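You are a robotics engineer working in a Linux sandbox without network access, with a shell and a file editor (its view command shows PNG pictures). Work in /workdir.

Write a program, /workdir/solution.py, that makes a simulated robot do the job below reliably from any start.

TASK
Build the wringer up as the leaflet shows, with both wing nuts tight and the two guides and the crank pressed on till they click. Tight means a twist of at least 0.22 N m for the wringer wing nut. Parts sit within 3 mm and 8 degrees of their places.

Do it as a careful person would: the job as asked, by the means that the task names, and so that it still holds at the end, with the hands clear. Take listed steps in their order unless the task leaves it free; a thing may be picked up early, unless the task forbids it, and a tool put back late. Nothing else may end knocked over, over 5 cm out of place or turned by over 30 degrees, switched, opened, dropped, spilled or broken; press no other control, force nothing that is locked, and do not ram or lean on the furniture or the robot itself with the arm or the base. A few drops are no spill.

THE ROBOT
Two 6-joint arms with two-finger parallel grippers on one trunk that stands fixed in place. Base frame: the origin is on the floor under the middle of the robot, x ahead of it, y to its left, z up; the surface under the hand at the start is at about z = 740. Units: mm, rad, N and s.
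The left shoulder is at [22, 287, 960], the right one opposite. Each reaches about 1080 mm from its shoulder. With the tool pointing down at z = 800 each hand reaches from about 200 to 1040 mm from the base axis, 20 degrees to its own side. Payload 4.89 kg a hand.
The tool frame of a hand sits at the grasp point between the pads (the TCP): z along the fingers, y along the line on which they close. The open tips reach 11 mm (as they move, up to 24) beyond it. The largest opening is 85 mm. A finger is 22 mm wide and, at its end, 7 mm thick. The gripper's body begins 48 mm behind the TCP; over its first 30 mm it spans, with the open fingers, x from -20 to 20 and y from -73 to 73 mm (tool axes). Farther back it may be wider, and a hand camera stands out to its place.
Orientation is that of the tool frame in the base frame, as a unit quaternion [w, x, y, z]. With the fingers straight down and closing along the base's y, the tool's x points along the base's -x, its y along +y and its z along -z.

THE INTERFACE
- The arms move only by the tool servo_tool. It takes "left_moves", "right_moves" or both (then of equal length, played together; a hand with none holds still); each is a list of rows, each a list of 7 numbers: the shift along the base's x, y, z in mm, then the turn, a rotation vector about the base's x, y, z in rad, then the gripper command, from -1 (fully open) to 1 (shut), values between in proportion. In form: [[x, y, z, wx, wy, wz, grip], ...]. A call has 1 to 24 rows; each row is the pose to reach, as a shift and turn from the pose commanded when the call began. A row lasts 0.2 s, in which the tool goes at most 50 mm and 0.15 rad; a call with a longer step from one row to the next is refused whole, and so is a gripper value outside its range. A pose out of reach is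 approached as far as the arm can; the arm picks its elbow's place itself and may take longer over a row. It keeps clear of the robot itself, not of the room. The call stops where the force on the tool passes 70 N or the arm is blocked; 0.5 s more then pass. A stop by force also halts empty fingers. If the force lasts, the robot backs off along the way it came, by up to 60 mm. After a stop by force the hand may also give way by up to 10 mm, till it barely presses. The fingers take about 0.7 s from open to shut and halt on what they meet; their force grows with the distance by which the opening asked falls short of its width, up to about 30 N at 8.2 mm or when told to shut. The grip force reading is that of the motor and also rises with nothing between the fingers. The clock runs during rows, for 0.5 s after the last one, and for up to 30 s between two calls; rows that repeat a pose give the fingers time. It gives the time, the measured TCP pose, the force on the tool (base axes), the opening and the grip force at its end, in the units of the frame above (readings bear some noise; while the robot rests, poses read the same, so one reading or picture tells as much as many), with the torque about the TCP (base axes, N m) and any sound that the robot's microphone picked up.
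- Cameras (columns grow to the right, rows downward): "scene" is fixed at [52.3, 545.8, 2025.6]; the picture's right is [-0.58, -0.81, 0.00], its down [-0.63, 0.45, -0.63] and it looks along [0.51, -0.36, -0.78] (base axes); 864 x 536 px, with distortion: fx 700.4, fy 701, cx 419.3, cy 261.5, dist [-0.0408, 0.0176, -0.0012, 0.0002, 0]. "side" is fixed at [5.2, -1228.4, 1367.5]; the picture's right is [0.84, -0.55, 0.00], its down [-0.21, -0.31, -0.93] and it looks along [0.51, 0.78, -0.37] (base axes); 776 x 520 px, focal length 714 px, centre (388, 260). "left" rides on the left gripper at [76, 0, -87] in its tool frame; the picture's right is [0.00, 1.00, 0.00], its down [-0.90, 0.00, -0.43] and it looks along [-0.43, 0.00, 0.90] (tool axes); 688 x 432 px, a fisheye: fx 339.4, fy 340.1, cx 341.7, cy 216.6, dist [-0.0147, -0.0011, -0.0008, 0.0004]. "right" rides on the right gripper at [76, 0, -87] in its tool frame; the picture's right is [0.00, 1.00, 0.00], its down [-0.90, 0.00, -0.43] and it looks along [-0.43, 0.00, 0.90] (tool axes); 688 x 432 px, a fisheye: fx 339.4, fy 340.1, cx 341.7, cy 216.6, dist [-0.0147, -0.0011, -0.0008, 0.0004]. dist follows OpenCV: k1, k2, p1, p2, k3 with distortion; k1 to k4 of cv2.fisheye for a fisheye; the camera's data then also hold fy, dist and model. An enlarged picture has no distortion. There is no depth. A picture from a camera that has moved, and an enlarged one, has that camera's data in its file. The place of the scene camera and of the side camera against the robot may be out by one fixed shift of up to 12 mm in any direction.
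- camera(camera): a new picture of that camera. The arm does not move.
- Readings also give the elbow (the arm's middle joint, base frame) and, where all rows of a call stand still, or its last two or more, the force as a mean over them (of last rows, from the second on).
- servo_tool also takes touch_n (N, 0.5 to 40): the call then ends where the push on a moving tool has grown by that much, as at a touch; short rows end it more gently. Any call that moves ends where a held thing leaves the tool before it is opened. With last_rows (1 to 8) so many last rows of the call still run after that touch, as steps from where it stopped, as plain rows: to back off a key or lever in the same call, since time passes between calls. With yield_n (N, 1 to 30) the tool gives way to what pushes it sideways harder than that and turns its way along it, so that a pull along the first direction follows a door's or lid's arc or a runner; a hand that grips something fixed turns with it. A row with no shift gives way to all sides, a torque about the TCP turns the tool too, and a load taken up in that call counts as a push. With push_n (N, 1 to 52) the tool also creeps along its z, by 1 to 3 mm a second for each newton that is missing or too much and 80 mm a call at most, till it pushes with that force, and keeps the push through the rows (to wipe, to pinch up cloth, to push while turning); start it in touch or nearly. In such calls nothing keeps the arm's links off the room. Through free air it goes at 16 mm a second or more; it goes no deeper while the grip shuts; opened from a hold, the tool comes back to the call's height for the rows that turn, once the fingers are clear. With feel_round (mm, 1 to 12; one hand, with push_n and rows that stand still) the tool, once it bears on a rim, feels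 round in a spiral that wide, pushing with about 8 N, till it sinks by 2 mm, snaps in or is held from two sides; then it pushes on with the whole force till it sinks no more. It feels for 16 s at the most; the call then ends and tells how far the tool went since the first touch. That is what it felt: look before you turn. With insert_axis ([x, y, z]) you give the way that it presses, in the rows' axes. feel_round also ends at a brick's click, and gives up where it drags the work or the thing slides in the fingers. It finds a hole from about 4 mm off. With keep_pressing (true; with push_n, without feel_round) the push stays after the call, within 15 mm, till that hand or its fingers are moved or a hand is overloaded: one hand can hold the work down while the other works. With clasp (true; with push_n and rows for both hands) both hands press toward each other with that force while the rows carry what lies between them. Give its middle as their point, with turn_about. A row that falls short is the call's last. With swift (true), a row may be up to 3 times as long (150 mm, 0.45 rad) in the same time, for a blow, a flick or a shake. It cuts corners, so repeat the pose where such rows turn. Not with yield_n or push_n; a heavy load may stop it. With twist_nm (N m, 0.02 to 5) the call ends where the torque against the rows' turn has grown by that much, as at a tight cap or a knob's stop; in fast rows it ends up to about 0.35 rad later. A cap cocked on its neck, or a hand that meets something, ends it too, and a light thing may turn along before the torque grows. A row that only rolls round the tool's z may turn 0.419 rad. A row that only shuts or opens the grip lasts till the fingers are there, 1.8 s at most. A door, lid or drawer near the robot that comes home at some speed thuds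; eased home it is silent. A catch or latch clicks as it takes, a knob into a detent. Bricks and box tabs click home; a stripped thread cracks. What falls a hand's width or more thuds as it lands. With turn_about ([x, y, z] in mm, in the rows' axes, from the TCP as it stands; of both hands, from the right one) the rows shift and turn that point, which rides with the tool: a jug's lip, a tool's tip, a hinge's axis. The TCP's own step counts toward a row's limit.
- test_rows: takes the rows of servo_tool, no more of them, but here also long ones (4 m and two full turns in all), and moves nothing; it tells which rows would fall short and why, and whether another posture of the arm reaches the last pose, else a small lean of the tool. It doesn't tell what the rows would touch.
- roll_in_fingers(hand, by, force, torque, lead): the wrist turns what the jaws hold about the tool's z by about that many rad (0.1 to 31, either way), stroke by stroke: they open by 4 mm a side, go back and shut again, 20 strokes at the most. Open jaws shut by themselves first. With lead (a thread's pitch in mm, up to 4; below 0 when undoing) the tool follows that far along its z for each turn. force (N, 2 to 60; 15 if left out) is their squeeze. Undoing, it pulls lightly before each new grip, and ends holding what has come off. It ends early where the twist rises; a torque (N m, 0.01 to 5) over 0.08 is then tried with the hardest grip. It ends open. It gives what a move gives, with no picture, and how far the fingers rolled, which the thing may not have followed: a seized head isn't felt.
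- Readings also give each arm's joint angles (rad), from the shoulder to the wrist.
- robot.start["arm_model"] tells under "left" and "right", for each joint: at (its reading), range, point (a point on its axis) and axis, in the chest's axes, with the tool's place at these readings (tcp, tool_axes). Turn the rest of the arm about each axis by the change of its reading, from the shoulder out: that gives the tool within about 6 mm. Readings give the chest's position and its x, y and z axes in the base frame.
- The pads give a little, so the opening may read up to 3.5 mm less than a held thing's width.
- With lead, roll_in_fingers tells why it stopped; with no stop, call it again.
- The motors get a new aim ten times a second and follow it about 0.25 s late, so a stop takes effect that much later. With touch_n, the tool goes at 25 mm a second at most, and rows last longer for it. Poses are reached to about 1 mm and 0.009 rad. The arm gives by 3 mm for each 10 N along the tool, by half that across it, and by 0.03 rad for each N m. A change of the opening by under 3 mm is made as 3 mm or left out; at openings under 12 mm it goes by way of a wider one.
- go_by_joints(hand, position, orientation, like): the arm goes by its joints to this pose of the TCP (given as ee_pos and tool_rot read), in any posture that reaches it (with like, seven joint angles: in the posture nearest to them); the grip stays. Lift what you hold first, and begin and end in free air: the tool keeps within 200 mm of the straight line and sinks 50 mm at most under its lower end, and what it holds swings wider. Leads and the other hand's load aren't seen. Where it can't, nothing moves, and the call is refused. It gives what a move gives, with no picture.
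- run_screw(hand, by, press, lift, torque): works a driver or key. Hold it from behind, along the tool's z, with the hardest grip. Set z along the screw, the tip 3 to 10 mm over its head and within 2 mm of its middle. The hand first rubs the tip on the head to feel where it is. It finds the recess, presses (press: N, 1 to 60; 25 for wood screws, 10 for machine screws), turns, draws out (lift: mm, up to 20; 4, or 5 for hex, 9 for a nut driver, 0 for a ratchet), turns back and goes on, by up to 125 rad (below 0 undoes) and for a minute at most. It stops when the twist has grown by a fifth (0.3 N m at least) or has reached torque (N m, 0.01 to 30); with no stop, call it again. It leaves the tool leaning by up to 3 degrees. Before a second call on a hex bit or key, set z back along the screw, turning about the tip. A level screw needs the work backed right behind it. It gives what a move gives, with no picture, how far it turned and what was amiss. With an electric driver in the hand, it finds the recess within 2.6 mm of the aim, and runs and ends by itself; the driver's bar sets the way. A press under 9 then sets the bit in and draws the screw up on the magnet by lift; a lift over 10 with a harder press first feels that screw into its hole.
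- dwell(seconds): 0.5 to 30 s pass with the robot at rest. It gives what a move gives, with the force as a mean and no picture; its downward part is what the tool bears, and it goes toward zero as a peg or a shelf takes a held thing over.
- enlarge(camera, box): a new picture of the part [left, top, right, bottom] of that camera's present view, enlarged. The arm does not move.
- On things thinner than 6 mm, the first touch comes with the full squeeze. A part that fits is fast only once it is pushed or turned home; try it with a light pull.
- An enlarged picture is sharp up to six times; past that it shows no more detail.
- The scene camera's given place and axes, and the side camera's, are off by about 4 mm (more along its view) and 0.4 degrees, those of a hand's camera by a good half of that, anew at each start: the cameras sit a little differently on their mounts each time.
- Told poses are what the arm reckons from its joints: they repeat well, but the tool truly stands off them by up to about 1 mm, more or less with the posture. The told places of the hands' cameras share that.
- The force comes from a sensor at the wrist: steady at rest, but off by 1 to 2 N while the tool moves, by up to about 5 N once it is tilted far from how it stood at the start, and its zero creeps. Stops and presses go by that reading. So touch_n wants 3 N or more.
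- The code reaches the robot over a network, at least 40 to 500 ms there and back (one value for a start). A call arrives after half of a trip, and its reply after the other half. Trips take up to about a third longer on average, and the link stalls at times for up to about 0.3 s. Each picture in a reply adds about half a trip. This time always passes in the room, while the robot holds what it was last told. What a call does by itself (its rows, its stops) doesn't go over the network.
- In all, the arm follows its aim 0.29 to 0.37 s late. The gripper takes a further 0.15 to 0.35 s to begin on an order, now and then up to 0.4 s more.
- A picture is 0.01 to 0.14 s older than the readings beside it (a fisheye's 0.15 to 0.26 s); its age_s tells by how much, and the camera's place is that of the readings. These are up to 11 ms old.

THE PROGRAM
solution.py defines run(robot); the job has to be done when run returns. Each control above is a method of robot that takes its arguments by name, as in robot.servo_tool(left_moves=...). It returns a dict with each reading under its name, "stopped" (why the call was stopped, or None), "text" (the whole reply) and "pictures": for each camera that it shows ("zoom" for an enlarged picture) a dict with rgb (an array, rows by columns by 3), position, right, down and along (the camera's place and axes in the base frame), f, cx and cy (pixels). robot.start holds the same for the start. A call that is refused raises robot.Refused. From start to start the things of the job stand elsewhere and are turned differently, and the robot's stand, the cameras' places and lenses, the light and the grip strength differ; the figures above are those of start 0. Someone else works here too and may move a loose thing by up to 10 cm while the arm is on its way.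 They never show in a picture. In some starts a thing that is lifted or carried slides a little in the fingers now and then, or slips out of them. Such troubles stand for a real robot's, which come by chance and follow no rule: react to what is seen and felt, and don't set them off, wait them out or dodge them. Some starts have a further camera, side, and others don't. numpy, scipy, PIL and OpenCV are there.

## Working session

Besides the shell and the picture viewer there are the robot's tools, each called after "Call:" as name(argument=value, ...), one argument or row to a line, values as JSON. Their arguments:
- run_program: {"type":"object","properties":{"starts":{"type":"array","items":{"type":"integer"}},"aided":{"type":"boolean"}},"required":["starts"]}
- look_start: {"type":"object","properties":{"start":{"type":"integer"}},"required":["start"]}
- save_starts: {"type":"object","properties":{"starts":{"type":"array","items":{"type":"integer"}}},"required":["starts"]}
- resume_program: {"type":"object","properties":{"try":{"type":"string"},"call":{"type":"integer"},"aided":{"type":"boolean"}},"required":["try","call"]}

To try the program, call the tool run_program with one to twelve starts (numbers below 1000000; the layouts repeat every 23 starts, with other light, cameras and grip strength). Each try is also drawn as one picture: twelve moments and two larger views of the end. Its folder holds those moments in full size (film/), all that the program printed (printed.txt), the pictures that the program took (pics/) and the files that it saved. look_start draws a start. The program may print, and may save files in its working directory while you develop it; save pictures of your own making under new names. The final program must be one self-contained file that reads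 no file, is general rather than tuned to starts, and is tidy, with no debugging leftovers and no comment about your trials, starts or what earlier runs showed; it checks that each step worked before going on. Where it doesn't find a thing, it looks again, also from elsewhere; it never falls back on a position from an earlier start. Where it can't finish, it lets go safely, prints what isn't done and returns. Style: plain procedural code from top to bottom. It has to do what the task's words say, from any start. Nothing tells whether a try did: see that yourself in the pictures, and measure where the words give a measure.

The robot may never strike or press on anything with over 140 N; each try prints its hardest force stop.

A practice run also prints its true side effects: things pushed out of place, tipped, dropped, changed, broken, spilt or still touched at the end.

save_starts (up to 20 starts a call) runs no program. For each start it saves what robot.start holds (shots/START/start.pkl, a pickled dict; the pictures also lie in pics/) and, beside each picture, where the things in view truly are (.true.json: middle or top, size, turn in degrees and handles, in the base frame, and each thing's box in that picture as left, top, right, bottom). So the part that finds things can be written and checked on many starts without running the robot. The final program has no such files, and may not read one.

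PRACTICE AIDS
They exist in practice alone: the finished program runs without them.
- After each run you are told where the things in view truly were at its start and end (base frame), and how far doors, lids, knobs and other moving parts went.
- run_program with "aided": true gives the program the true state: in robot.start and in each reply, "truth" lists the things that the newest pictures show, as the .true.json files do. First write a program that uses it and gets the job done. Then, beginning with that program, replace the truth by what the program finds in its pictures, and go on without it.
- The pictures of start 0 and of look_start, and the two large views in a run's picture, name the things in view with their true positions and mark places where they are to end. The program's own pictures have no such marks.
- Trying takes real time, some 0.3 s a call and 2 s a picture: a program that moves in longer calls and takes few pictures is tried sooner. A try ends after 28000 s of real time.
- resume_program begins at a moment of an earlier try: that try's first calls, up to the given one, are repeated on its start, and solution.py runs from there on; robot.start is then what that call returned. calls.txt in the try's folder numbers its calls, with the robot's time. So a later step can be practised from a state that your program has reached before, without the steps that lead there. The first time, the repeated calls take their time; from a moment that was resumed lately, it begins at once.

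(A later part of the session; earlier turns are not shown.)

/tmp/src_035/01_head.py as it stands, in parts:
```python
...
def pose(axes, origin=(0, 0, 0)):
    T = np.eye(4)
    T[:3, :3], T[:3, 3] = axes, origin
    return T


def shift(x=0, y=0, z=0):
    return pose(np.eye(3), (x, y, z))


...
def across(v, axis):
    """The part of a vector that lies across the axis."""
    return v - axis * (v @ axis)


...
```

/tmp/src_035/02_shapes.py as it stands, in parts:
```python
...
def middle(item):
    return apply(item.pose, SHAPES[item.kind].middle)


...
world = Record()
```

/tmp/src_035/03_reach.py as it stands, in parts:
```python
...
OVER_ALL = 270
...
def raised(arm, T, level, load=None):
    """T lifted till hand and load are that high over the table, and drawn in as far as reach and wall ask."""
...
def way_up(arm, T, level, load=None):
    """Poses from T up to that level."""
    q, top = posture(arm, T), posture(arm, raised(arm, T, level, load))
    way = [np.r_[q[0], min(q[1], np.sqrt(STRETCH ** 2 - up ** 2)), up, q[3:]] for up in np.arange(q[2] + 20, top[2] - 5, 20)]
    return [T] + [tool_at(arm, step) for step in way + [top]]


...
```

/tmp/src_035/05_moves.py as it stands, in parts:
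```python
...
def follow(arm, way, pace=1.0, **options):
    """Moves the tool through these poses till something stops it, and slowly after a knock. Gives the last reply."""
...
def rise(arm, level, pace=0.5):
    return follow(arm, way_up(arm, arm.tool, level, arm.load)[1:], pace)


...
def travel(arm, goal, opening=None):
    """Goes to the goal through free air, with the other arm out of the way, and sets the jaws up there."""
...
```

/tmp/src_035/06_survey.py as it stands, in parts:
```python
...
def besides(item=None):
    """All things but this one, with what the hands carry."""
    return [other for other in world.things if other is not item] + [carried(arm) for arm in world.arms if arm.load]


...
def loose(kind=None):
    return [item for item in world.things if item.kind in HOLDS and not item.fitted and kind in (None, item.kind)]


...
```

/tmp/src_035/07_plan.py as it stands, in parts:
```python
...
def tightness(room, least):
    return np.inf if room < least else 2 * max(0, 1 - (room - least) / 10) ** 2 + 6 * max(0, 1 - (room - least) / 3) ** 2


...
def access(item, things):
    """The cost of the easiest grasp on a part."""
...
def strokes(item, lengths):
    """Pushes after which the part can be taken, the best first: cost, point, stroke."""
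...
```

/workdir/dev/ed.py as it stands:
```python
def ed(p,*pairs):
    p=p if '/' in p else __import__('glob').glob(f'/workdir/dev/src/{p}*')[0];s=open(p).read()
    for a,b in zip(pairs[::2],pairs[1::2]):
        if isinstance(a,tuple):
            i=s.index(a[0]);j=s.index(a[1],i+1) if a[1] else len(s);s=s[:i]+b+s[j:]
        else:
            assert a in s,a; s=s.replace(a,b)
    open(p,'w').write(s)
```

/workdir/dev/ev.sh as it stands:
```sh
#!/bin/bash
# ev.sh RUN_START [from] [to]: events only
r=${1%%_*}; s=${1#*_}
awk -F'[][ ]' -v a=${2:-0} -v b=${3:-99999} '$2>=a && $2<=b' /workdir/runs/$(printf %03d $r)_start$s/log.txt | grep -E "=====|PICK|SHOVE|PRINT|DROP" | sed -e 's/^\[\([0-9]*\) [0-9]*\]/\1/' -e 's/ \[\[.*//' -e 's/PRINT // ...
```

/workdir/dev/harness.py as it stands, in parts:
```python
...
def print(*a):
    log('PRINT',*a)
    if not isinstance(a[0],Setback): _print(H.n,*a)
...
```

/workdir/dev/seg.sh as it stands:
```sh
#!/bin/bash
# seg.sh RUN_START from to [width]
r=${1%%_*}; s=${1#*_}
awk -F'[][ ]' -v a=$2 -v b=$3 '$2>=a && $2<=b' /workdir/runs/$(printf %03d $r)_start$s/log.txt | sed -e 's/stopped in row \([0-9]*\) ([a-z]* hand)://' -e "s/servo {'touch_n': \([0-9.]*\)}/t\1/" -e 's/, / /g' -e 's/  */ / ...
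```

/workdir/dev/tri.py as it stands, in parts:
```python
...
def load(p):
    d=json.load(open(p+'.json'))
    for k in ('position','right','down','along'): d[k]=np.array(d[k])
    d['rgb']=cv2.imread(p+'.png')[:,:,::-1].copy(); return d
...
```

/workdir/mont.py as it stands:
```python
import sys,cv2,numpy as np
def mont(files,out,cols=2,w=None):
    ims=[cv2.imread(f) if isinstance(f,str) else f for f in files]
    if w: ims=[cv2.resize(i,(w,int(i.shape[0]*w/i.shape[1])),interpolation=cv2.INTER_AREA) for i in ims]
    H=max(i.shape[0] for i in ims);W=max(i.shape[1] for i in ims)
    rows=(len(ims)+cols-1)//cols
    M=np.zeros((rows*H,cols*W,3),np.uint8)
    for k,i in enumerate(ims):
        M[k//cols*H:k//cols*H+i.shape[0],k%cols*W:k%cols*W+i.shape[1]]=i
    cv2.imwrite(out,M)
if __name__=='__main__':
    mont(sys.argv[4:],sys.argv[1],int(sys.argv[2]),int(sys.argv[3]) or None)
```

```bash
cd /workdir/dev/src; cat 02_shapes.py 03_reach.py
```

```text
# ---------------------------------------------------------------- shapes

TABLE, GREEN, WOOD, BROWN, BLACK, BRASS, STEEL, RED, CREAM, SHINY = range(10)
SIDES = (1, -1)

# The frame's axes: origin on the table between the uprights, x away from the feed board,
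# y along the rollers and away from the crank.
BASE_TOP, SLOT_FLOOR, POST_TOP, STUD_TOP = 12, 81, 203.5, 225.5
UPRIGHT_Y, STUD_X = 119, 23
PIN_X, PIN_Y, PIN_FOOT, PIN_TOP = -56, 85, 98.7, 123
AXLE_Z, AXLE_END = 95, 160


def box(x0, x1, y0, y1, z0, z1, bevel=0):
    lo, hi = np.minimum([x0, y0, z0], [x1, y1, z1]), np.maximum([x0, y0, z0], [x1, y1, z1])
    signs = np.array(list(product(SIDES, repeat=3)))
    return np.vstack([(lo + hi) / 2 + signs * ((hi - lo) / 2 - bevel * (1 - e)) for e in np.eye(3)])


def lathe(profile, x=0, y=0):
    """A round body along z, from pairs of radius and height."""
    a = np.arange(28) * 2 * np.pi / 28
    return np.vstack([np.c_[x + r * np.cos(a), y + r * np.sin(a), z + 0 * a] for r, z in profile])


def shape(*bodies):
    """A shape of convex bodies (colour, corners), with points strewn along their edges and within them.

    Shiny bodies mirror what is round them, so they aren't looked for in pictures.
    """
    corners = np.vstack([points for _, points in bodies])
    lo, hi = corners.min(0), corners.max(0)
    spacing = np.clip(norm(hi - lo) / 70, 1, 3)
    planes, hulls, rows = [], [], []
    for k, (colour, points) in enumerate(bodies):
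        hull = ConvexHull(points)
        planes.append(np.unique(hull.equations.round(5), axis=0))
        hulls.append(points[hull.vertices])
        for i, neighbours in enumerate(hull.neighbors):
            for j in neighbours[neighbours > i]:
                n1, n2 = hull.equations[[i, j], :3]
                if n1 @ n2 < 0.99999:
                    a, b = points[np.intersect1d(hull.simplices[i], hull.simplices[j])]
                    count = max(1, int(norm(b - a) / spacing))
                    rows += [np.r_[a + (b - a) * (m + 0.5) / count, unit(b - a), n1, n2, colour, k]
                             for m in range(count)]
    rows = np.array(rows)
    for k, p in enumerate(planes):
        rows = rows[(rows[:, 13] == k) | ((rows[:, :3] @ p[:, :3].T + p[:, 3]).max(1) > 0.05)]
    grid = lo + (hi - lo) * np.array(list(product(np.linspace(0.05, 0.95, 10), repeat=3)))
    within = [((grid @ p[:, :3].T + p[:, 3]).max(1) < -0.5) & (colour != SHINY) for p, (colour, _) in zip(planes, bodies)]
    sparse = rows[np.unique(rows[:, :3] // (3 * spacing), axis=0, return_index=True)[1], :3]
    return Record(planes=planes, hulls=hulls, colours=[colour for colour, _ in bodies],
                  bounds=[(hull.min(0), hull.max(0)) for hull in hulls], balls=np.c_[sparse, np.zeros(len(sparse))],
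                  corners=np.vstack(hulls), extent=(lo, hi), middle=(lo + hi) / 2, radius=norm(hi - lo) / 2,
                  points=rows[:, :3], along=rows[:, 3:6], face1=rows[:, 6:9], face2=rows[:, 9:12],
                  colour=rows[:, 12].astype(int), inner=[grid[mask] for mask in within])


def frame_shape():
    bodies = [(GREEN, box(-74.8, 59.4, -144.5, 144.5, 0, BASE_TOP, 2.55))]
    for s in SIDES:
        y0, y1 = s * UPRIGHT_Y - 10.9, s * UPRIGHT_Y + 10.9
        foot = np.vstack([box(-47.7, 47.7, y0, y1, 11, 11), box(-31, 31, y0, y1, SLOT_FLOOR, SLOT_FLOOR)])
        bodies += [(GREEN, box(k * 15.15, k * 30.85, y0, y1, SLOT_FLOOR - 1, POST_TOP, 0.5)) for k in SIDES]
        bodies += [
            (GREEN, foot),
            (GREEN, lathe([(8, BASE_TOP), (8, PIN_FOOT)], PIN_X, s * PIN_Y)),
            (STEEL, lathe([(4, PIN_FOOT), (4, PIN_TOP - 1), (3, PIN_TOP)], PIN_X, s * PIN_Y)),
            (STEEL, lathe([(3, POST_TOP), (3, STUD_TOP - 1), (2, STUD_TOP)], -s * STUD_X, s * UPRIGHT_Y))]
    return shape(*bodies)


def flanges(colour, height):
    return [(colour, box(k * 11.8, k * 15.68, s * 14.2, s * 21.33, 0, height)) for k in SIDES for s in SIDES]


def roller_shape(colour, end):
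    return shape((colour, lathe([(19, -102), (20, -101), (20, 101), (19, 102)])),
                 (STEEL, lathe([(5, -133), (6, -132), (6, -102)])),
                 (STEEL, lathe([(6, 102), (6, end - 1), (5, end)])))


def wing(side):
    outline = [(7, 2.5), (11.6, 3.6), (16.8, 10.4), (16.8, 15.4), (13.8, 18.8), (10.6, 17.8), (6.5, 9.7)]
    return BRASS, np.array([[side * x, y, z] for x, z in outline for y in (-1.6, 1.6)])


def trough_corners(*heights):
    outline = [(89.8, 22.2), (89.1, 24.7), (87.3, 26.5), (84.8, 27.2)]
    return np.array([[k * x, s * y, z] for x, y in outline for k in SIDES for s in SIDES for z in heights])


SHAPES = {
    "frame": frame_shape(),
    "trough": shape((SHINY, trough_corners(0, 21.8)), (STEEL, trough_corners(22, 23.8))),
    "axle block": shape((BROWN, box(-15.68, 15.68, -14.2, 14.2, 0, 7)), *flanges(BROWN, 57),
                        *[(BROWN, box(-15.68, 15.68, s * 7, s * 14.2, 7, 57)) for s in SIDES]),
    "cream roller": roller_shape(CREAM, AXLE_END),
    "red roller": roller_shape(RED, 133),
    "pressure block": shape((WOOD, box(-15.68, 15.68, -14.2, 14.2, 0, 29.4)), *flanges(WOOD, 29.4),
                            (SHINY, lathe([(5, 29.4), (5, 39), (3.5, 41.1)]))),
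    "spring": shape((BLACK, lathe([(8.45, 0.6), (9.45, 1.8), (9.45, 30.5), (8.45, 31.7)]))),
    "yoke": shape((GREEN, box(-107.2, 107.2, -14.4, 14.4, 0, 12, 0.5)),
                  *[(GREEN, box(s * 107.2, s * 130.9, -33.9, 33.9, 0, 12, 0.5)) for s in SIDES]),
    "wing nut": shape((BRASS, lathe([(7.8, 0), (7.3, 9.5)])), wing(1), wing(-1)),
    "wings": shape((BRASS, lathe([(11.6, 3.6), (16.8, 10.4), (16.8, 15.4), (13.8, 18.8)]))),
    "feed board": shape((WOOD, box(-103, 103, -21, 21, 0, 12, 0.5))),
    "guide": shape((BLACK, lathe([(10.8, 0), (10.8, 13.1), (8.25, 20)])),
                   (BLACK, lathe([(8.25, 20), (8.05, 25)])),
                   (BLACK, lathe([(8.05, 25), (9.45, 30), (9.75, 31.8), (8.5, 32.8)]))),
    "crank": shape((GREEN, lathe([(11.85, 0), (11.85, 24), (10.4, 26)])),
                   (GREEN, box(0, 72.2, -6.85, 6.85, 17.45, 24.8)),
                   (BROWN, lathe([(5.5, 24.8), (8.8, 32), (12.2, 68.2), (8.4, 78.9), (6.4, 79.9)], 64.9))),
    "leaflet": shape((STEEL, apply(turn("y", 30), box(0, 3, -211, 211, 0, 301)))),
    "rack": shape((WOOD, box(-61, 61, -139, 139, 0, 4)),
                  *[(WOOD, box(x - 6.6, x + 6.6, s * 107, s * 122, 4, 36)) for x in (-50.4, -23.6, 23.6, 50.4) for s in SIDES]),
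    "pad": shape((BLACK, np.array([[s * x, y, z] for s in SIDES for y in (0.05, 6.7) for x, z in
                                   [(11, -38), (11, -5.3), (10.65, -3.5), (9.6, -1.95), (8.1, -0.9), (6.25, -0.55)]]))),
    "finger": shape((BLACK, np.vstack([box(-7.5, 7.5, 7, 11.5, -30, -4), box(-9, 9, 7, 15, -50, -38)])),
                    (BLACK, np.vstack([box(-20, 20, 1, 32, -55, -40), box(-20, 20, -12, 40, -75, -75)]))),
    "palm": shape((BLACK, box(-22, 22, -40, 40, -90, -62))),
}


def thing(kind, T, views=()):
    """A thing at a pose. One that leans or lies on another keeps the pictures that show it so."""
    return Record(kind=kind, pose=T, views=list(views), sure=True, fitted=False, judged=False, needs_room=False)


def middle(item):
    return apply(item.pose, SHAPES[item.kind].middle)


def small(item):
    return SHAPES[item.kind].radius < 45


def apart(kind, A, B):
    """How far the corners of a part at A lie from those at B, at the most."""
    return norm(apply(A, SHAPES[kind].corners) - apply(B, SHAPES[kind].corners), axis=1).max()


def tip(opening):
    """How far the finger tips reach beyond the TCP."""
    return np.sqrt(57.5 ** 2 - (opening / 2 - 5.7) ** 2) - 33


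def finger_poses(opening):
    return [turn("z", a) @ shift(0, opening / 2, tip(opening)) for a in (0, 180)]


def rests(kind, *ways):
    """The ways in which a thing lies on the table: (pose, yaws that look different, how unlikely)."""
    form, found = SHAPES[kind], []
    for T, span, doubt in ways:
        x, y, _ = apply(T, form.middle)
        T = shift(-x, -y, T[2, 3] - apply(T, form.corners)[:, 2].min()) @ T
        found.append((T, np.arange(-span / 2, span / 2, 4 if form.radius > 80 else 10), doubt))
    return found


UPRIGHT, ON_SIDE, HANDLE_UP = np.eye(4), turn("x", 90), turn("y", 16.1)
RESTS = {kind: rests(kind, *ways) for kind, ways in {
    "frame": [(UPRIGHT, 96, 0)],
    "leaflet": [(UPRIGHT, 96, 0)],
    "trough": [(UPRIGHT, 180, 0)],
    "axle block": [(UPRIGHT, 180, 0), (ON_SIDE, 360, 0.05), (turn("y", 90), 360, 0.05), (turn("x", 180), 180, 0.08)],
    "cream roller": [(ON_SIDE, 360, 0.01), (shift(z=6) @ ON_SIDE, 360, 0)],
    "red roller": [(ON_SIDE, 180, 0.01), (shift(z=6) @ ON_SIDE, 180, 0)],
    "pressure block": [(UPRIGHT, 180, 0), (ON_SIDE, 360, 0.05), (turn("y", 90), 360, 0.05),
                       (turn("x", 146.7), 360, 0.08), (turn("y", 136), 360, 0.08)],
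    "spring": [(UPRIGHT, 1, 0), (ON_SIDE, 180, 0.05)],
    "yoke": [(UPRIGHT, 180, 0)],
    "wing nut": [(UPRIGHT, 180, 0), (ON_SIDE, 360, 0.03), *[(ON_SIDE @ turn("z", s * 19), 360, 0.06) for s in SIDES],
                 (turn("x", 121), 360, 0.06)],
    "feed board": [(UPRIGHT, 180, 0)],
    "guide": [(UPRIGHT, 1, 0), (turn("x", 93.5), 360, 0), (turn("x", 180), 1, 0.05)],
    "crank": [(turn("y", 1.7) @ turn("x", s * 85.7), 360, 0) for s in SIDES] + [(HANDLE_UP, 360, 0.01)],
}.items()}
ON_TABLE, LEANING = (8, 8, 0.02, 0.0003, 0.0003, 0.2), (8, 8, 3, 0.2, 0.2, 0.2)

world = Record()


# ---------------------------------------------------------------- reach and room

DOWN = turn("y", 180)
UPPER_ARM, FOREARM, WRIST_ASIDE, WRIST_AHEAD, TOOL_LENGTH = 425, 392, 134, 100, 242
STRETCH, FOREARM_RADIUS, WRIST_RADIUS = 813, 64, 42
OVER_ALL = 270


def posture(arm, T):
    """Heading, the wrist's distance and height, and the tool's pitch, sway and roll, for one pose or many."""
    x, y, z, p = np.moveaxis(T[..., :3, :], (-1, -2), (0, 1))
    wx, wy, wz = ((p - TOOL_LENGTH * z).T - arm.base).T
    heading = np.arctan2(wy, wx) + arm.side * np.arcsin(WRIST_ASIDE / np.hypot(wx, wy).clip(WRIST_ASIDE))
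    c, s = np.cos(heading), np.sin(heading)
    pitch = np.arctan2(c * z[0] + s * z[1], -z[2])
    sway = np.arcsin((c * z[1] - s * z[0]).clip(-1, 1))
    roll = np.arctan2(s * x[0] - c * x[1], c * y[1] - s * y[0])
    out, up = c * wx + s * wy - WRIST_AHEAD * np.cos(pitch), wz - WRIST_AHEAD * np.sin(pitch)
    return np.stack([np.degrees(heading), out, up, *np.degrees([pitch, sway, roll])], axis=-1)


def tool_at(arm, q):
    heading, out, up, pitch, sway, roll = q
    return (shift(*arm.base) @ turn("z", heading) @ shift(out, -arm.side * WRIST_ASIDE, up) @ turn("y", -pitch)
            @ shift(WRIST_AHEAD) @ turn("x", sway) @ shift(z=-TOOL_LENGTH) @ turn("z", roll) @ DOWN)


def strain(arm, T):
    """How awkward tool poses are for the arm; infinite where it can't take them."""
    _, out, up, pitch, sway, roll = np.moveaxis(posture(arm, T), -1, 0)
    spare = STRETCH - np.hypot(out, up)
    possible = (spare > -0.01) & (out > 220) & (abs(pitch - 8) < 62) & (abs(sway) < 56) & (abs(roll) < 168)
    cost = (1 - spare / 15).clip(0) + ((abs(roll) - 150) / 20).clip(0) + (sway / 90) ** 2 + (roll / 400) ** 2
    return np.where(possible, cost, np.inf)


def rod(a, b, radius):
    """A row of balls (x, y, z, radius) from a to b."""
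    a, b = np.array([(*a, radius), (*b, radius)])
    count = int(norm(b - a) / min(max(0.8 * radius, 4), 20)) + 1
    return a + (b - a) * np.arange(count + 1)[:, None] / count


@lru_cache(maxsize=None)
def hand_balls(opening):
    w, end = opening / 2, tip(opening)
    swing = np.radians(33) - np.arcsin((w - 5.7) / 57.5)
    inner, outer = (w + 7.5, end - 44.5), (w + 25.5, end - 51)
    knuckle = (30.6 + 31.7 * np.cos(swing), -83.6 + 31.7 * np.sin(swing))
    links = [((10.5,), (w + 0.5, end - 0.5), (w + 7, end - 0.5), 0.5),
             ((2.4, 7.3), (w + 3.75, end - 3.75), (w + 3.75, end - 36), 3.75),
             ((3,), (w + 5.5, end - 12), (w + 9, end - 36), 5),
             ((7.5,), inner, outer, 6.5), ((4.5, 13.5), inner, (13.2, -77.5), 6.5),
             ((7,), outer, knuckle, 7), ((6,), knuckle, (30.6, -83.6), 8),
             ((3, 8.5), (1, -50.5), (40, -50.5), 2.5), ((5,), (2, -58), (36, -58), 6),
             ((9,), (4, -73), (26, -77), 10), ((16,), (6, -94), (22, -94), 16)]
    quarter = np.vstack([rod((x, *a), (x, *b), radius) for xs, a, b, radius in links for x in xs])
    return np.vstack([quarter * (i, j, 1, 1) for i in SIDES for j in SIDES] + [
        rod((0, 0, -118), (0, 0, -TOOL_LENGTH - 32), 42), rod((78, 0, -102), (78, 0, -112), 20),
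        rod((40, 0, -120), (70, 0, -120), 15)] + [rod((x, -20, z), (x, 20, z), 7) for x in (-37, -48) for z in (-85, -98, -111)])


def placed_balls(T, balls):
    return np.hstack([apply(T, balls[:, :3]), balls[:, 3:]])


def arm_balls(arm, T, opening, load=None):
    """Balls that fill the forearm, the wrist, the hand and its load."""
    heading, out, up, pitch, _, _ = posture(arm, T)
    span = np.hypot(out, up)
    rise = np.arctan2(up, out) + np.arccos(min(1, (span ** 2 + UPPER_ARM ** 2 - FOREARM ** 2) / (2 * span * UPPER_ARM)))
    bend = np.array([out, -arm.side * WRIST_ASIDE, up])
    ahead = turn("y", -pitch)[:3, 0]
    elbow = (UPPER_ARM * np.cos(rise), -5 * arm.side, UPPER_ARM * np.sin(rise))
    links = np.vstack([rod(elbow, (out + 8, -5 * arm.side, up), FOREARM_RADIUS), rod((out, 0, up), bend, WRIST_RADIUS),
                       rod(bend - 25 * ahead, bend + WRIST_AHEAD * ahead, WRIST_RADIUS)])
    balls = [placed_balls(shift(*arm.base) @ turn("z", heading), links), placed_balls(T, hand_balls(round(opening)))]
    return np.vstack(balls + ([placed_balls(T @ load.grip, SHAPES[load.kind].balls)] if load else []))


def box_distance(points, lo, hi):
    distance = np.sqrt(((points - points.clip(lo[:, None], hi[:, None])) ** 2).sum(0))
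    return np.where(distance > 0, distance, -np.inf)


def gaps(balls, things, enough=30):
    """The room between each ball and the nearest of the things."""
    room = np.full(len(balls), float(enough))
    low, high = (balls[:, :3] - balls[:, 3:]).min(0), (balls[:, :3] + balls[:, 3:]).max(0)
    for item in things:
        form, centre = SHAPES[item.kind], middle(item)
        if norm(centre - centre.clip(low, high)) > form.radius + enough:
            continue
        points = item.pose[:3, :3].T @ (balls[:, :3] - item.pose[:3, 3]).T
        near = np.flatnonzero(box_distance(points, *form.extent) - balls[:, 3] < room)
        points, radii = points[:, near], balls[near, 3]
        for planes, bounds in zip(form.planes, form.bounds) if len(near) else ():
            rough = box_distance(points, *bounds) - radii
            i = np.flatnonzero(rough < room[near])
            if len(i):
                exact = (planes[:, :3] @ points[:, i] + planes[:, 3:]).max(0) - radii[i]
                room[near[i]] = np.minimum(room[near[i]], np.maximum(rough[i], exact))
    return room


def gap(item, things, enough=30):
    """The room between a thing and the nearest of these things."""
    pairs = [(item, things)] + [(other, [item]) for other in things]
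    return min(gaps(placed_balls(one.pose, SHAPES[one.kind].balls), rest, enough).min() for one, rest in pairs)


def raised(arm, T, level, load=None):
    """T lifted till hand and load are that high over the table, and drawn in as far as reach and wall ask."""
    balls = arm_balls(arm, T, 20, load)
    q = posture(arm, T)
    q[2] += max(0, world.table_z + level - (balls[:, 2] - balls[:, 3]).min())
    q[1] -= max(0, (balls[:, 0] + balls[:, 3]).max() - world.table[1, 0])
    q[1] = min(q[1], np.sqrt(STRETCH ** 2 - q[2] ** 2))
    return tool_at(arm, q)


def way_up(arm, T, level, load=None):
    """Poses from T up to that level."""
    q, top = posture(arm, T), posture(arm, raised(arm, T, level, load))
    way = [np.r_[q[0], min(q[1], np.sqrt(STRETCH ** 2 - up ** 2)), up, q[3:]] for up in np.arange(q[2] + 20, top[2] - 5, 20)]
    return [T] + [tool_at(arm, step) for step in way + [top]]


def room_along(arm, way, opening, things, load=None):
    return gaps(np.vstack([arm_balls(arm, T, opening, load) for T in way]), things).min()
```

View /workdir/pics/m1.png

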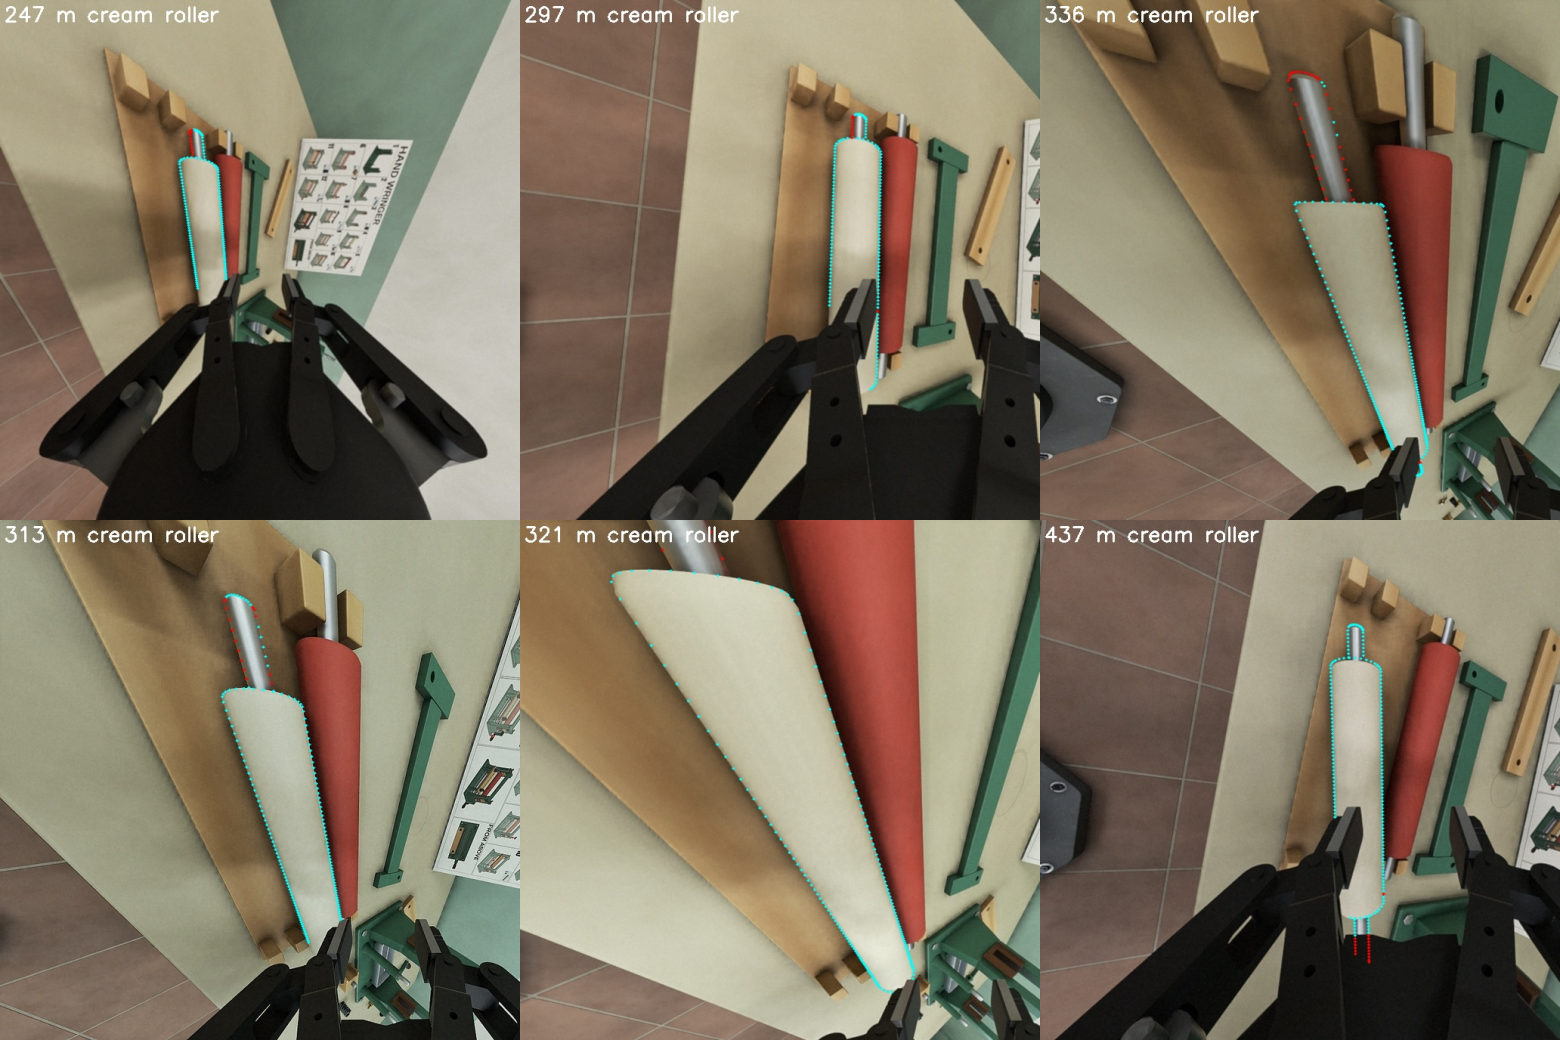

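```bash
cd /workdir/dev; python3 - <<'E'
from ed import ed
ed('03','''def room_along(''','''def way_off(arm, T, level, load=None):
    """The way up from a part. Where the hand leans sideways, it begins along the fingers."""
    slant = across(np.array([0, 0, 1]), T[:3, 1])
    slant = slant[:2] / slant[2] if slant[2] > 0.45 else np.zeros(2)
    return [shift(*slant * min(40, S[2, 3] - T[2, 3])) @ S for S in way_up(arm, T, level, load)]


def room_along(''')
ed('07','''    way = way_up(arm, tool, OVER_ALL, load)
    return tightness(min(''','''    way = way_off(arm, tool, OVER_ALL, load)
    return tightness(min(''')
ed('08','room_along(arm, way_up(arm, tool, 105), opening','room_along(arm, way_off(arm, tool, 105), opening',
'travel(arm, raised(arm, planned @ step.grasp, 105), step.opening)','travel(arm, way_off(arm, planned @ step.grasp, 105)[-1], step.opening)',
'way_up(arm, goal, 105)[::-1] if short','way_off(arm, goal, 105)[::-1] if short',
'''if stopped := rise(arm, 20, 0.4)["stopped"]:''','''if stopped := follow(arm, way_off(arm, arm.tool, 20, arm.load)[1:], 0.4)["stopped"]:''')
E
cat p3.py; cat p12.py | head -30; dev/ev.sh 2>/dev/null; ./ev.sh 35_130 1100 1400 | cut -c1-140; ./ev.sh 35_119 950 1300 | cut -c1-140
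```

```text
from tl import *
import time
vars(world).update(pickle.load(open(sys.argv[1],'rb')))
for k in map(int,sys.argv[2:]):
  job=list_jobs()[k]
  for it in loose(job.kind):
    t=time.time();s=plan(it,job,besides(it))
    print(middle(it).round(),round(time.time()-t),s and (s.arm.name,round(s.cost,1),[posture(world.arms[c[0]],T)[3:].round().tolist() for c,T in zip(s.chain,s.tools)],s.hold.tool[:3,3],mm(between(job.seat,s.goal))))
from p1 import *
def show(p): return f'{p.cost:.1f}'+''.join(('LR'[c[0]] if k%2==0 else '>')+f'{np.degrees(np.arccos(min(1,-T[2,2]))):.0f}' for k,(c,T) in enumerate(zip(p.chain,p.tools)))
def test(t):
    t0=time.time();a=access(t,besides(t));s=a==np.inf and plan_shove(t);p=None
    if a==np.inf and not s: p,st=plan_rake(t,loose('feed board')[0])
    print(middle(t).round(),'access',round(a,1),'shove',s and s.stroke.round(),'rake',p and (show(p),st.round(),(p.tools[-1]@inv(HOLDS['feed board'][p.chain[-1][3]].tool))[2,:3],posture(world.arms[p.chain[-1][0]],p.tools[-1]).round()),round(time.time()-t0),'s',flush=True)
def init(i): setup(i);world.tried=[];world.jobs=list_jobs();world.table[1,0]=1280;world.things[2].pose=shift(1055,world.frame.pose[1,3]+400,740)
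if sys.argv[1]=='8':
    init(8)
    for t in loose('wing nut'): test(t)
else:
    init(4);t=loose('wing nut')[0]
    for x,y in ((1120,-218),(1160,-218),(1190,-218),(1225,-218),(1100,0),(1160,0),(1100,-550)):
        t.pose=shift(x,y,740)@RESTS['wing nut'][2][0];test(t)
1102 PICK guide [770 -601 756] right 0.4 k 0
1133 ===== 14 guide
1133 PICK guide [710 -381 756] right 0.4 k 0
1170 ===== 15 crank
1170 PICK crank [844 -489 754] right 8.0 k 0
1183 the crank slipped out of the fingers
1188 PICK crank [916 -507 754] right 11.7 k 0
1206 PICK crank [870 -480 754] right 7.9 k 0
1217 DROP crank [869 -438 793]
1218 the crank slipped out of the fingers
1223 PICK crank [870 -484 754] right 7.9 k 0
1242 PICK crank [871 -480 773] right 1.2 k 0
1251 DROP crank [861 -500 793]
1252 the crank slipped out of the fingers
1259 PICK crank [868 -471 773] right 1.2 k 0
1270 DROP crank [849 -449 799]
1271 the crank slipped out of the fingers
1276 PICK crank [883 -453 754] right 11.6 k 0
1294 PICK crank [869 -480 754] right 7.9 k 0
1313 PICK crank [871 -480 773] right 1.3 k 0
1322 DROP crank [863 -497 793]
1323 the crank slipped out of the fingers
1330 PICK crank [875 -468 773] right 1.2 k 0
1341 DROP crank [850 -491 793]
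1342 the crank slipped out of the fingers
1349 PICK crank [858 -460 773] right 1.3 k 0
1353 [('dev_run', 2137), ('do', 2163), ('do', 1991), ('work_at', 1980), ('<genexpr>', 1980), ('advance', 1908), ('pick', 1611), ('come_down'
1353 real 3000 cpu 210
963 DROP spring [754 -226 854]
964 the spring slipped out of the fingers
969 PICK spring [747 -248 756] left 1.2 k 0
980 DROP spring [751 -229 854]
981 the spring slipped out of the fingers
992 PICK spring [770 -185 756] left 1.0 k 0
1014 ===== 8 spring
1014 PICK spring [740 -274 749] right 5.6 k 0
1035 PICK spring [769 -245 755] right 1.0 k 0
1052 ===== 9 yoke
1052 PICK yoke [833 341 746] left 0.2 k 0
1062 the yoke lies otherwise than planned for
1062 PICK yoke [836 347 746] left 0.2 k 0
1081 ===== 10 wing nut
1081 PICK wing nut [914 -154 748] right 6.0 k 0
1095 DROP wing nut [901 -161 860]
1096 the wing nut slipped out of the fingers
1101 PICK ROUGH wing nut [964 -127 749] right 5.9 47 [44 28 26]
1118 PICK wing nut [770 -245 749] right 4.5 k 0
1135 PICK wing nut [690 -164 749] left 0.1 k 0
1149 DROP wing nut [715 -125 850]
1150 the wing nut slipped out of the fingers
1155 PICK wing nut [709 -138 749] left 0.1 k 0
1166 DROP wing nut [718 -123 850]
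1167 the wing nut slipped out of the fingers
1172 PICK wing nut [741 -140 746] right 8.2 k 0
1195 PICK wing nut [690 -166 749] left 0.1 k 0
1228 [('dev_run', 2137), ('do', 2163), ('do', 1991), ('work_at', 1977), ('secure', 1860), ('tighten', 1803), ('f', 2033)] TimeoutError()
1228 real 3007 cpu 139
```

```bash
cd /workdir/dev; ./ev.sh 35_119 100 950 | grep -v "slipped out" | cut -c1-100 | awk '{printf "%s; ", $0} END {print ""}' | sed 's/the //g; s/axle block/AB/g; s/red roller/RR/g; s/pressure block/PB/g'; for s in 118 122 125 130 131; do echo "== $s"; ./ev.sh 35_$s | grep -v "PICK [a-z]\|DROP\|=====\|slipped out" | cut -c1-90| awk '{printf "%s; ", $0} END {print ""}' | sed 's/the //g'; done
```

```text
100 ===== 1 AB; 100 PICK AB [738 -198 768] left 3.5 k 0; 120 ===== 2 AB; 120 PICK AB [770 -356 768] right 3.1 k 0; 134 DROP AB [820 -233 830]; 142 PICK AB [769 -298 761] right 7.4 k 0; 154 DROP AB [760 -311 821]; 162 PICK AB [799 -344 756] right 8.2 k 0; 173 DROP AB [793 -354 824]; 181 PICK AB [800 -345 756] right 8.0 k 0; 193 DROP AB [787 -354 824]; 201 PICK AB [796 -375 756] right 8.1 k 0; 213 DROP AB [791 -364 832]; 221 PICK AB [781 -372 756] right 8.1 k 0; 233 DROP AB [776 -370 829]; 241 PICK AB [786 -412 756] right 8.1 k 0; 252 DROP AB [797 -426 813]; 260 PICK AB [790 -405 756] right 8.1 k 0; 272 DROP AB [775 -405 798]; 280 PICK AB [790 -415 756] right 8.2 k 0; 299 PICK AB [770 -425 769] right 3.1 k 0; 319 ===== 3 cream roller; 319 PICK cream roller [657 366 766] left 1.1 k 0; 342 ===== 4 RR; 342 PICK RR [731 379 766] left 1.1 k 0; 354 DROP RR [763 332 840]; 360 PICK RR [741 356 766] left 1.0 k 0; 371 DROP RR [739 351 841]; 377 PICK RR [741 356 766] left 1.0 k 0; 384 RR lies otherwise than planned for; 384 PICK RR [726 334 766] left 1.1 k 0; 513 RR does not go in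; 520 PICK RR [742 354 766] left 1.1 k 0; 871 ===== 5 PB; 871 PICK PB [647 -86 761] left 1.5 k 0; 890 ===== 6 PB; 890 PICK PB [748 12 761] right 1.8 k 0; 913 ===== 7 spring; 913 PICK spring [863 -350 756] right 4.1 k 0; 924 DROP spring [821 -263 802]; 931 PICK spring [841 -300 756] right 3.9 k 0; 949 PICK spring [739 -262 756] left 1.2 k 0; 
== 118
78 SHOVE wing nut [957 -130 748] right 4.3 [-0 -54 0] 0; 309 pressure block is not where it was; 1050 real 2427 cpu 125; 
== 122
949 real 2349 cpu 104; 
== 125
102 PICK ROUGH pressure block [962 54 756] left 6.2 62 [34 -4 -6]; 110 fingers did not get pressure block; 110 PICK ROUGH pressure block [961 54 756] left 7.4 63 [14 -49 -71]; 113 pressure block is not where it was; 121 SHOVE pressure block [959 136 756] left 5.0 [-0 -84 0] 0; 140 SHOVE pressure block [959 61 756] left 4.8 [-15 -25 0] 0; 159 SHOVE pressure block [945 42 756] left 4.7 [15 -25 0] 0; 176 SHOVE pressure block [961 18 756] right 4.4 [27 -47 0] 0; 416 fingers met something on way to cream roller; 420 fingers met something on way to cream roller; 425 fingers met something on way to cream roller; 429 fingers met something on way to cream roller; 438 fingers met something on way to cream roller; 442 fingers met something on way to cream roller; 449 fingers met something on way to cream roller; 453 fingers met something on way to cream roller; 535 no pressure block can be got at; 538 no pressure block can be got at; 541 no pressure block can be got at; 541 FAILED 6 pressure block; 543 real 1154 cpu 133; 
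== 130
247 axle block lies otherwise than planned for; 247 SHOVE axle block [865 -336 761] right 5.0 [73 -42 0] 85; 253 axle block lies otherwise than planned for; 261 axle block lies otherwise than planned for; 261 SHOVE axle block [865 -336 761] right 5.0 [73 -42 0] 85; 267 axle block lies otherwise than planned for; 413 pressure block lies otherwise than planned for; 471 pressure block lies otherwise than planned for; 678 wing nut does not lie in fingers as it should; 684 PICK ROUGH wing nut [764 -304 747] right 3.4 34 [16 7 23]; 895 guide is not where it was; 1353 [('dev_run', 2137), ('do', 2163), ('do', 1991), ('work_at', 1980), ('<genexpr>', 1980; 1353 real 3000 cpu 210; 
== 131
97 SHOVE wing nut [926 -257 748] right 5.5 [-0 -84 0] 0; 538 SHOVE wing nut [819 -432 749] right 1.6 [-25 14 0] 0; 988 real 2221 cpu 145; 
```

```bash
cd /workdir/dev; cat tl.py; cat > p13.py <<'E'
from tl import *
import time
vars(world).update(pickle.load(open('/workdir/runs/035_start125/state99.pkl','rb')));world.tried=[]
it=loose('pressure block')[0];print(middle(it),it.pose[2,:3],len(it.views),world.table,[(t.kind,middle(t).round()) for t in world.things if middle(t)[0]>900])
t=time.time();print('access',access(it,besides(it)));S=strokes(it,(60,120,180,260));print([(round(c,1),s.round()) for c,p,s in S],time.time()-t)
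E
python3 p13.py
```

```text
import sys,json,glob,os
sys.path.insert(0,'/workdir')
from mont import mont
exec(''.join(open(f).read() for f in sorted(glob.glob('/workdir/dev/src/*.py'))))
np.set_printoptions(precision=2,suppress=True,linewidth=200)
KIND={'drip trough':'trough','forked axle block':'axle block','cream driven roller':'cream roller','red top roller':'red roller','pale pressure block':'pressure block','steel coil spring':'spring','green top yoke':'yoke','beech feed board':'feed board','wringer wing nut':'wing nut','black cloth guide':'guide','wringer crank':'crank'}
def true_pose(t):
    k=KIND[t['name']];T=shift(*t['centre'])@turn('z',t['yaw'])
    if k=='wing nut': T=T@turn('x',90)
    if k=='guide': T=T@turn('y',94)
    if k=='crank': T=T@turn('x',86)
    if 'roller' in k: T=shift(*t['centre'])@turn('x',90)
    return k,T@shift(*-SHAPES[k].middle)
def raw(p):
    d=json.load(open(p+'.json'))
    for k in ('position','right','down','along'): d[k]=np.array(d[k])
    d['rgb']=cv2.imread(p+'.png')[:,:,::-1].copy(); return d
def fake_arm(name): return Record(name=name,table_tint=None,camera_error=np.eye(4))
def loadpic(p,arm):
    d=raw(p);q=d[arm.name+'_tool_rot'];arm.tool=pose(Rotation.from_quat(q[1:]+q[:1]).as_matrix(),d[arm.name+'_ee_pos']);arm.opening=d[arm.name+'_opening']
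    pic=picture(arm,d);pic.rgb=d['rgb'];return pic
def overlay(pic,items,others=[],text=''):
    im=pic.rgb[:,:,::-1].copy()
    for it in items:
        P,uv,n,c=outline(pic,it.kind,inv(pic.eye)@it.pose,others+(hand_things(pic.tool,pic.opening) if it.kind!='pad' else []))
        if len(P)<3: continue
        o,w=find_edges(pic,uv,n,c,np.full(len(P),4.))
        for a,b in zip(uv,w): cv2.circle(im,(int(a[0]*8),int(a[1]*8)),10,(255,255,0) if b>.2 else (0,0,255),-1,cv2.LINE_AA,3)
    cv2.putText(im,text,(5,30),0,1,(255,255,255),2);return im
def classes(pic):
    cols=np.array([(150,200,200),(0,160,0),(0,128,255),(40,60,140),(0,0,0),(0,255,255),(255,150,0),(0,0,255),(255,255,255),(255,0,255)],np.uint8)
    return cols[np.argmax([likeness(pic.tint,c)*(.9 if c in(STEEL,CREAM) else 1) for c in range(9)]+[np.full(pic.tint.shape[:2],.3)],0)]
def layout(i):
    seen={}
    for f in glob.glob(f'/workdir/shots/{i}/pics/*.true.json'):
        d=json.load(open(f)); d=d if isinstance(d,list) else d.get('things',d)
        for t in d: seen[(t['name'],tuple(t['centre']))]=t
    return list(seen.values())
import pickle
def rundir(run): return glob.glob(f'/workdir/runs/{run:03d}_*')[0] if isinstance(run,int) else f'/workdir/runs/{run[0]:03d}_start{run[1]}'
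def rec(run,n):
    """a recorded picture of a run: pic, arm; sets world.things"""
    d=rundir(run)
    st=sorted(glob.glob(d+'/state*.pkl'))
    if st: vars(world).update(pickle.load(open(st[0],'rb')))
    else: world.table_z=740;world.table=np.array([[500,-1400],[1150,1400]])
    shot,arm,world.things=pickle.load(open(f'{d}/r{n:04d}.pkl','rb'))
    shot['rgb']=cv2.imread(f'{d}/r{n:04d}.png')[:,:,::-1].copy()
    if world.things: world.frame=world.things[0]
    pic=picture(arm,shot);pic.rgb=shot['rgb'];return pic,arm
def recs(run): return [int(f[-8:-4]) for f in sorted(glob.glob(rundir(run)+'/r[0-9]*.pkl'))]
def mm(v): return np.round(v*np.array([1,1,1,57.3,57.3,57.3]),2)Traceback (most recent call last):
  File "/workdir/dev/p13.py", line 4, in <module>
    it=loose('pressure block')[0];print(middle(it),it.pose[2,:3],len(it.views),world.table,[(t.kind,middle(t).round()) for t in world.things if middle(t)[0]>900])
       ~~~~~~~~~~~~~~~~~~~~~~~^^^
IndexError: list index out of range
```

```bash
cd /workdir/dev; ./seg.sh 35_119 332 342 150; echo; ./seg.sh 35_119 384 410 150; echo ...; ./seg.sh 35_119 520 545 150; echo ...;  ./seg.sh 35_119 858 871 150
```

```text
332 take 0.8 [0.39 0.13 0.25 0.01 0. 0.14] w 39.5 true [-0.4 -0.2 0.]
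336 load cream roller 0.69 [0.99 0.55] [0. 0. 0. 0. 0. 0.] w 39.5 F [0.8 -1.1 -4.5] true [-0.6 -0.4 0.1]
337 frame 0.73 [0.01 -0.08 0.09] [0. 0. 0.01]
339 t6 [850.0 50.2 846.8] F [-0.4 -1.5 -1.5] w 39.5 TOUCH
340 let go cream roller [0.55 0.17 94.96] tilt [-0. -57.3]
342 seat cream roller True 1 0.91 [1. 0.69] true [-1.1 -0.4 -0.1]
342 STATE 4 call 342
342 ===== 4 red roller
342 PICK red roller [731. 379. 766.] left 1.1 k 0 [[-0.0 0.0 82.0] [0.0 -0.0 -74.0]]

384 recognise ['red roller'] 0.78 ('red roller' ([726. 334. 766.]) ([-13.9 -18.8 -3.]) ([-0. 1. 0.])) 
384 measure red roller 0.4 [0.87 0.99] [-12.08 -18.42 -0. 0. -0. -0.7] true [-13.9 -18.8 -3.]
384 PRINT the red roller lies otherwise than planned for
384 PICK red roller [726. 334. 766.] left 1.1 k 0 [[-0.0 -0.0 -126.0] [0.0 -0.0 -74.0]]
388 measure red roller 0.61 [0.96 0.99] [3.65 3.85 0. -0. 0. 0.92] true [-10.3 -15. -3.]
389 t5 [730.0 337.8 781.7] F [-0.1 -1.5 0.9] w 50.4 
390 measure red roller 0.55 [0.96 0.97] [-0.92 -0.01 -0. -0. 0. -0.85] true [-11.2 -15. -3.]
391 t5 [728.7 337.6 777.7] F [0.4 -0.8 1.2] w 50.4 
392 shut 39.9
393 take 0.52 [0.29 -1.1 0.21 0. -0. -0.07] w 39.9 true [-10.6 -14.7 -3.]
397 load red roller 0.12 [0.99 0.84] [0. 0. 0. 0. 0. 0.] w 39.5 F [-3.2 0.1 1.1] true [-1.2 -16.1 -12.9]
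398 frame 0.19 [0.41 -0.27 0.09] [-0. 0. -0.01]
400 t6 [850.4 49.5 911.7] F [-1.0 -0.6 -0.5] w 39.5 TOUCH
403 t6 [850.5 47.6 911.6] F [-3.2 -4.1 -0.7] w 39.5 TOUCH
404 load red roller 0.25 [0.99 0.8] [0. 0. 0. 0. 0. 0.] w 39.5 F [-3.2 -4.1 -0.7] true [-1.5 -16.1 -15.3]
406 t6 [851.2 49.5 912.8] F [-1.7 -2.0 -2.3] w 39.5 TOUCH
409 t6 [851.6 48.7 912.3] F [-0.3 -0.7 -0.6] w 39.5 TOUCH
410 load red roller 0.54 [0.99 0.79] [0. 0. 0. 0. 0. 0.] w 39.5 F [-0.3 -0.7 -0.6] true [-1.5 -16.1 -15.6]
...
520 recognise ['red roller'] 0.82 ('red roller' ([742. 354. 766.]) ([-2.3 -2.5 -3.]) ([-0. 1. 0.])) 
520 measure red roller 0.53 [0.99 0.99] [12.92 15.52 0. 0. -0. -0.47] true [-2.3 -2.5 -3.]
520 PICK red roller [742. 354. 766.] left 1.1 k 0 [[-0.0 -0.0 -128.0] [0.0 -0.0 -74.0]]
523 measure red roller 0.68 [1. 0.99] [1.23 2.41 0. -0. 0. -0.15] true [-1.1 -0.1 -3.]
524 t5 [743.2 356.0 781.7] F [0.1 -1.9 0.5] w 50.0 
525 measure red roller 0.56 [0.99 0.97] [-1.18 -1.44 -0. -0. 0. -0.73] true [-2.2 -1.5 -3.]
526 t5 [741.0 354.8 777.6] F [0.4 -1.5 0.8] w 50.0 
527 shut 39.9
528 take 0.52 [-0.85 -0.7 0.3 -0. -0. -0.01] w 39.9 true [-2.6 -2.7 -3.]
532 load red roller 0.66 [0.99 0.95] [0. 0. 0. 0. 0. 0.] w 39.9 F [0.3 -1.6 -3.8] true [-1.1 -2.6 -3.6]
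533 frame 0.74 [0.03 0.27 0.09] [0. 0. -0.]
535 t6 [850.4 51.2 901.8] F [-0.3 -2.1 -4.4] w 39.5 TOUCH
538 t6 [850.2 51.5 897.0] F [0.1 -1.5 -4.4] w 39.5 TOUCH
539 load red roller 0.13 [0.99 0.95] [0. 0. 0. 0. 0. 0.] w 39.5 F [0.1 -1.5 -4.4] true [-1.5 -3.2 -4.]
540 t8 [850.5 51.4 893.8] F [-0.9 -1.5 -1.1] w 39.5 TOUCH
543 t8 [849.8 51.3 893.8] F [0.1 -1.7 -0.4] w 39.5 TOUCH
544 load red roller 0.58 [0.99 0.95] [0. 0. 0. 0. 0. 0.] w 39.5 F [0.1 -1.7 -0.4] true [-0.9 -3.4 -3.2]
545 t11 [849.8 51.4 893.8] F [0.1 -2.2 -1.4] w 39.5 TOUCH
...
858 t6 [850.8 48.9 892.6] F [0.1 -1.8 -1.0] w 39.5 TOUCH
859 load red roller 0.87 [0.99 0.95] [0. 0. 0. 0. 0. 0.] w 39.5 F [0.1 -1.8 -1.] true [-1. -3. -4.4]
860 t8 [850.7 49.0 892.6] F [-0.3 -1.7 -1.9] w 39.5 TOUCH
863 t8 [851.0 48.8 891.7] F [-0.5 -5.1 -4.2] w 39.5 TOUCH
864 load red roller 0.85 [0.99 0.96] [0. 0. 0. 0. 0. 0.] w 39.5 F [-0.5 -5.1 -4.2] true [-0.8 -3.1 -4.3]
865 t11 [851.5 48.8 890.8] F [-3.6 -0.9 5.2] w 39.5 
868 t11 [850.1 48.5 882.9] F [-0.4 -2.8 5.3] w 39.5 
869 let go red roller [-0.27 -2.82 131.] tilt [-0.3 57.3]
871 seat red roller True 1 0.97 [0.99 0.99] true [-1.1 -0.9 -0.1]
871 STATE 5 call 871
871 ===== 5 pressure block
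871 PICK pressure block [647. -86. 761.] left 1.5 k 0 [[-4.0 -3.0 32.0] [-5.0 -1.0 8.0]]
```

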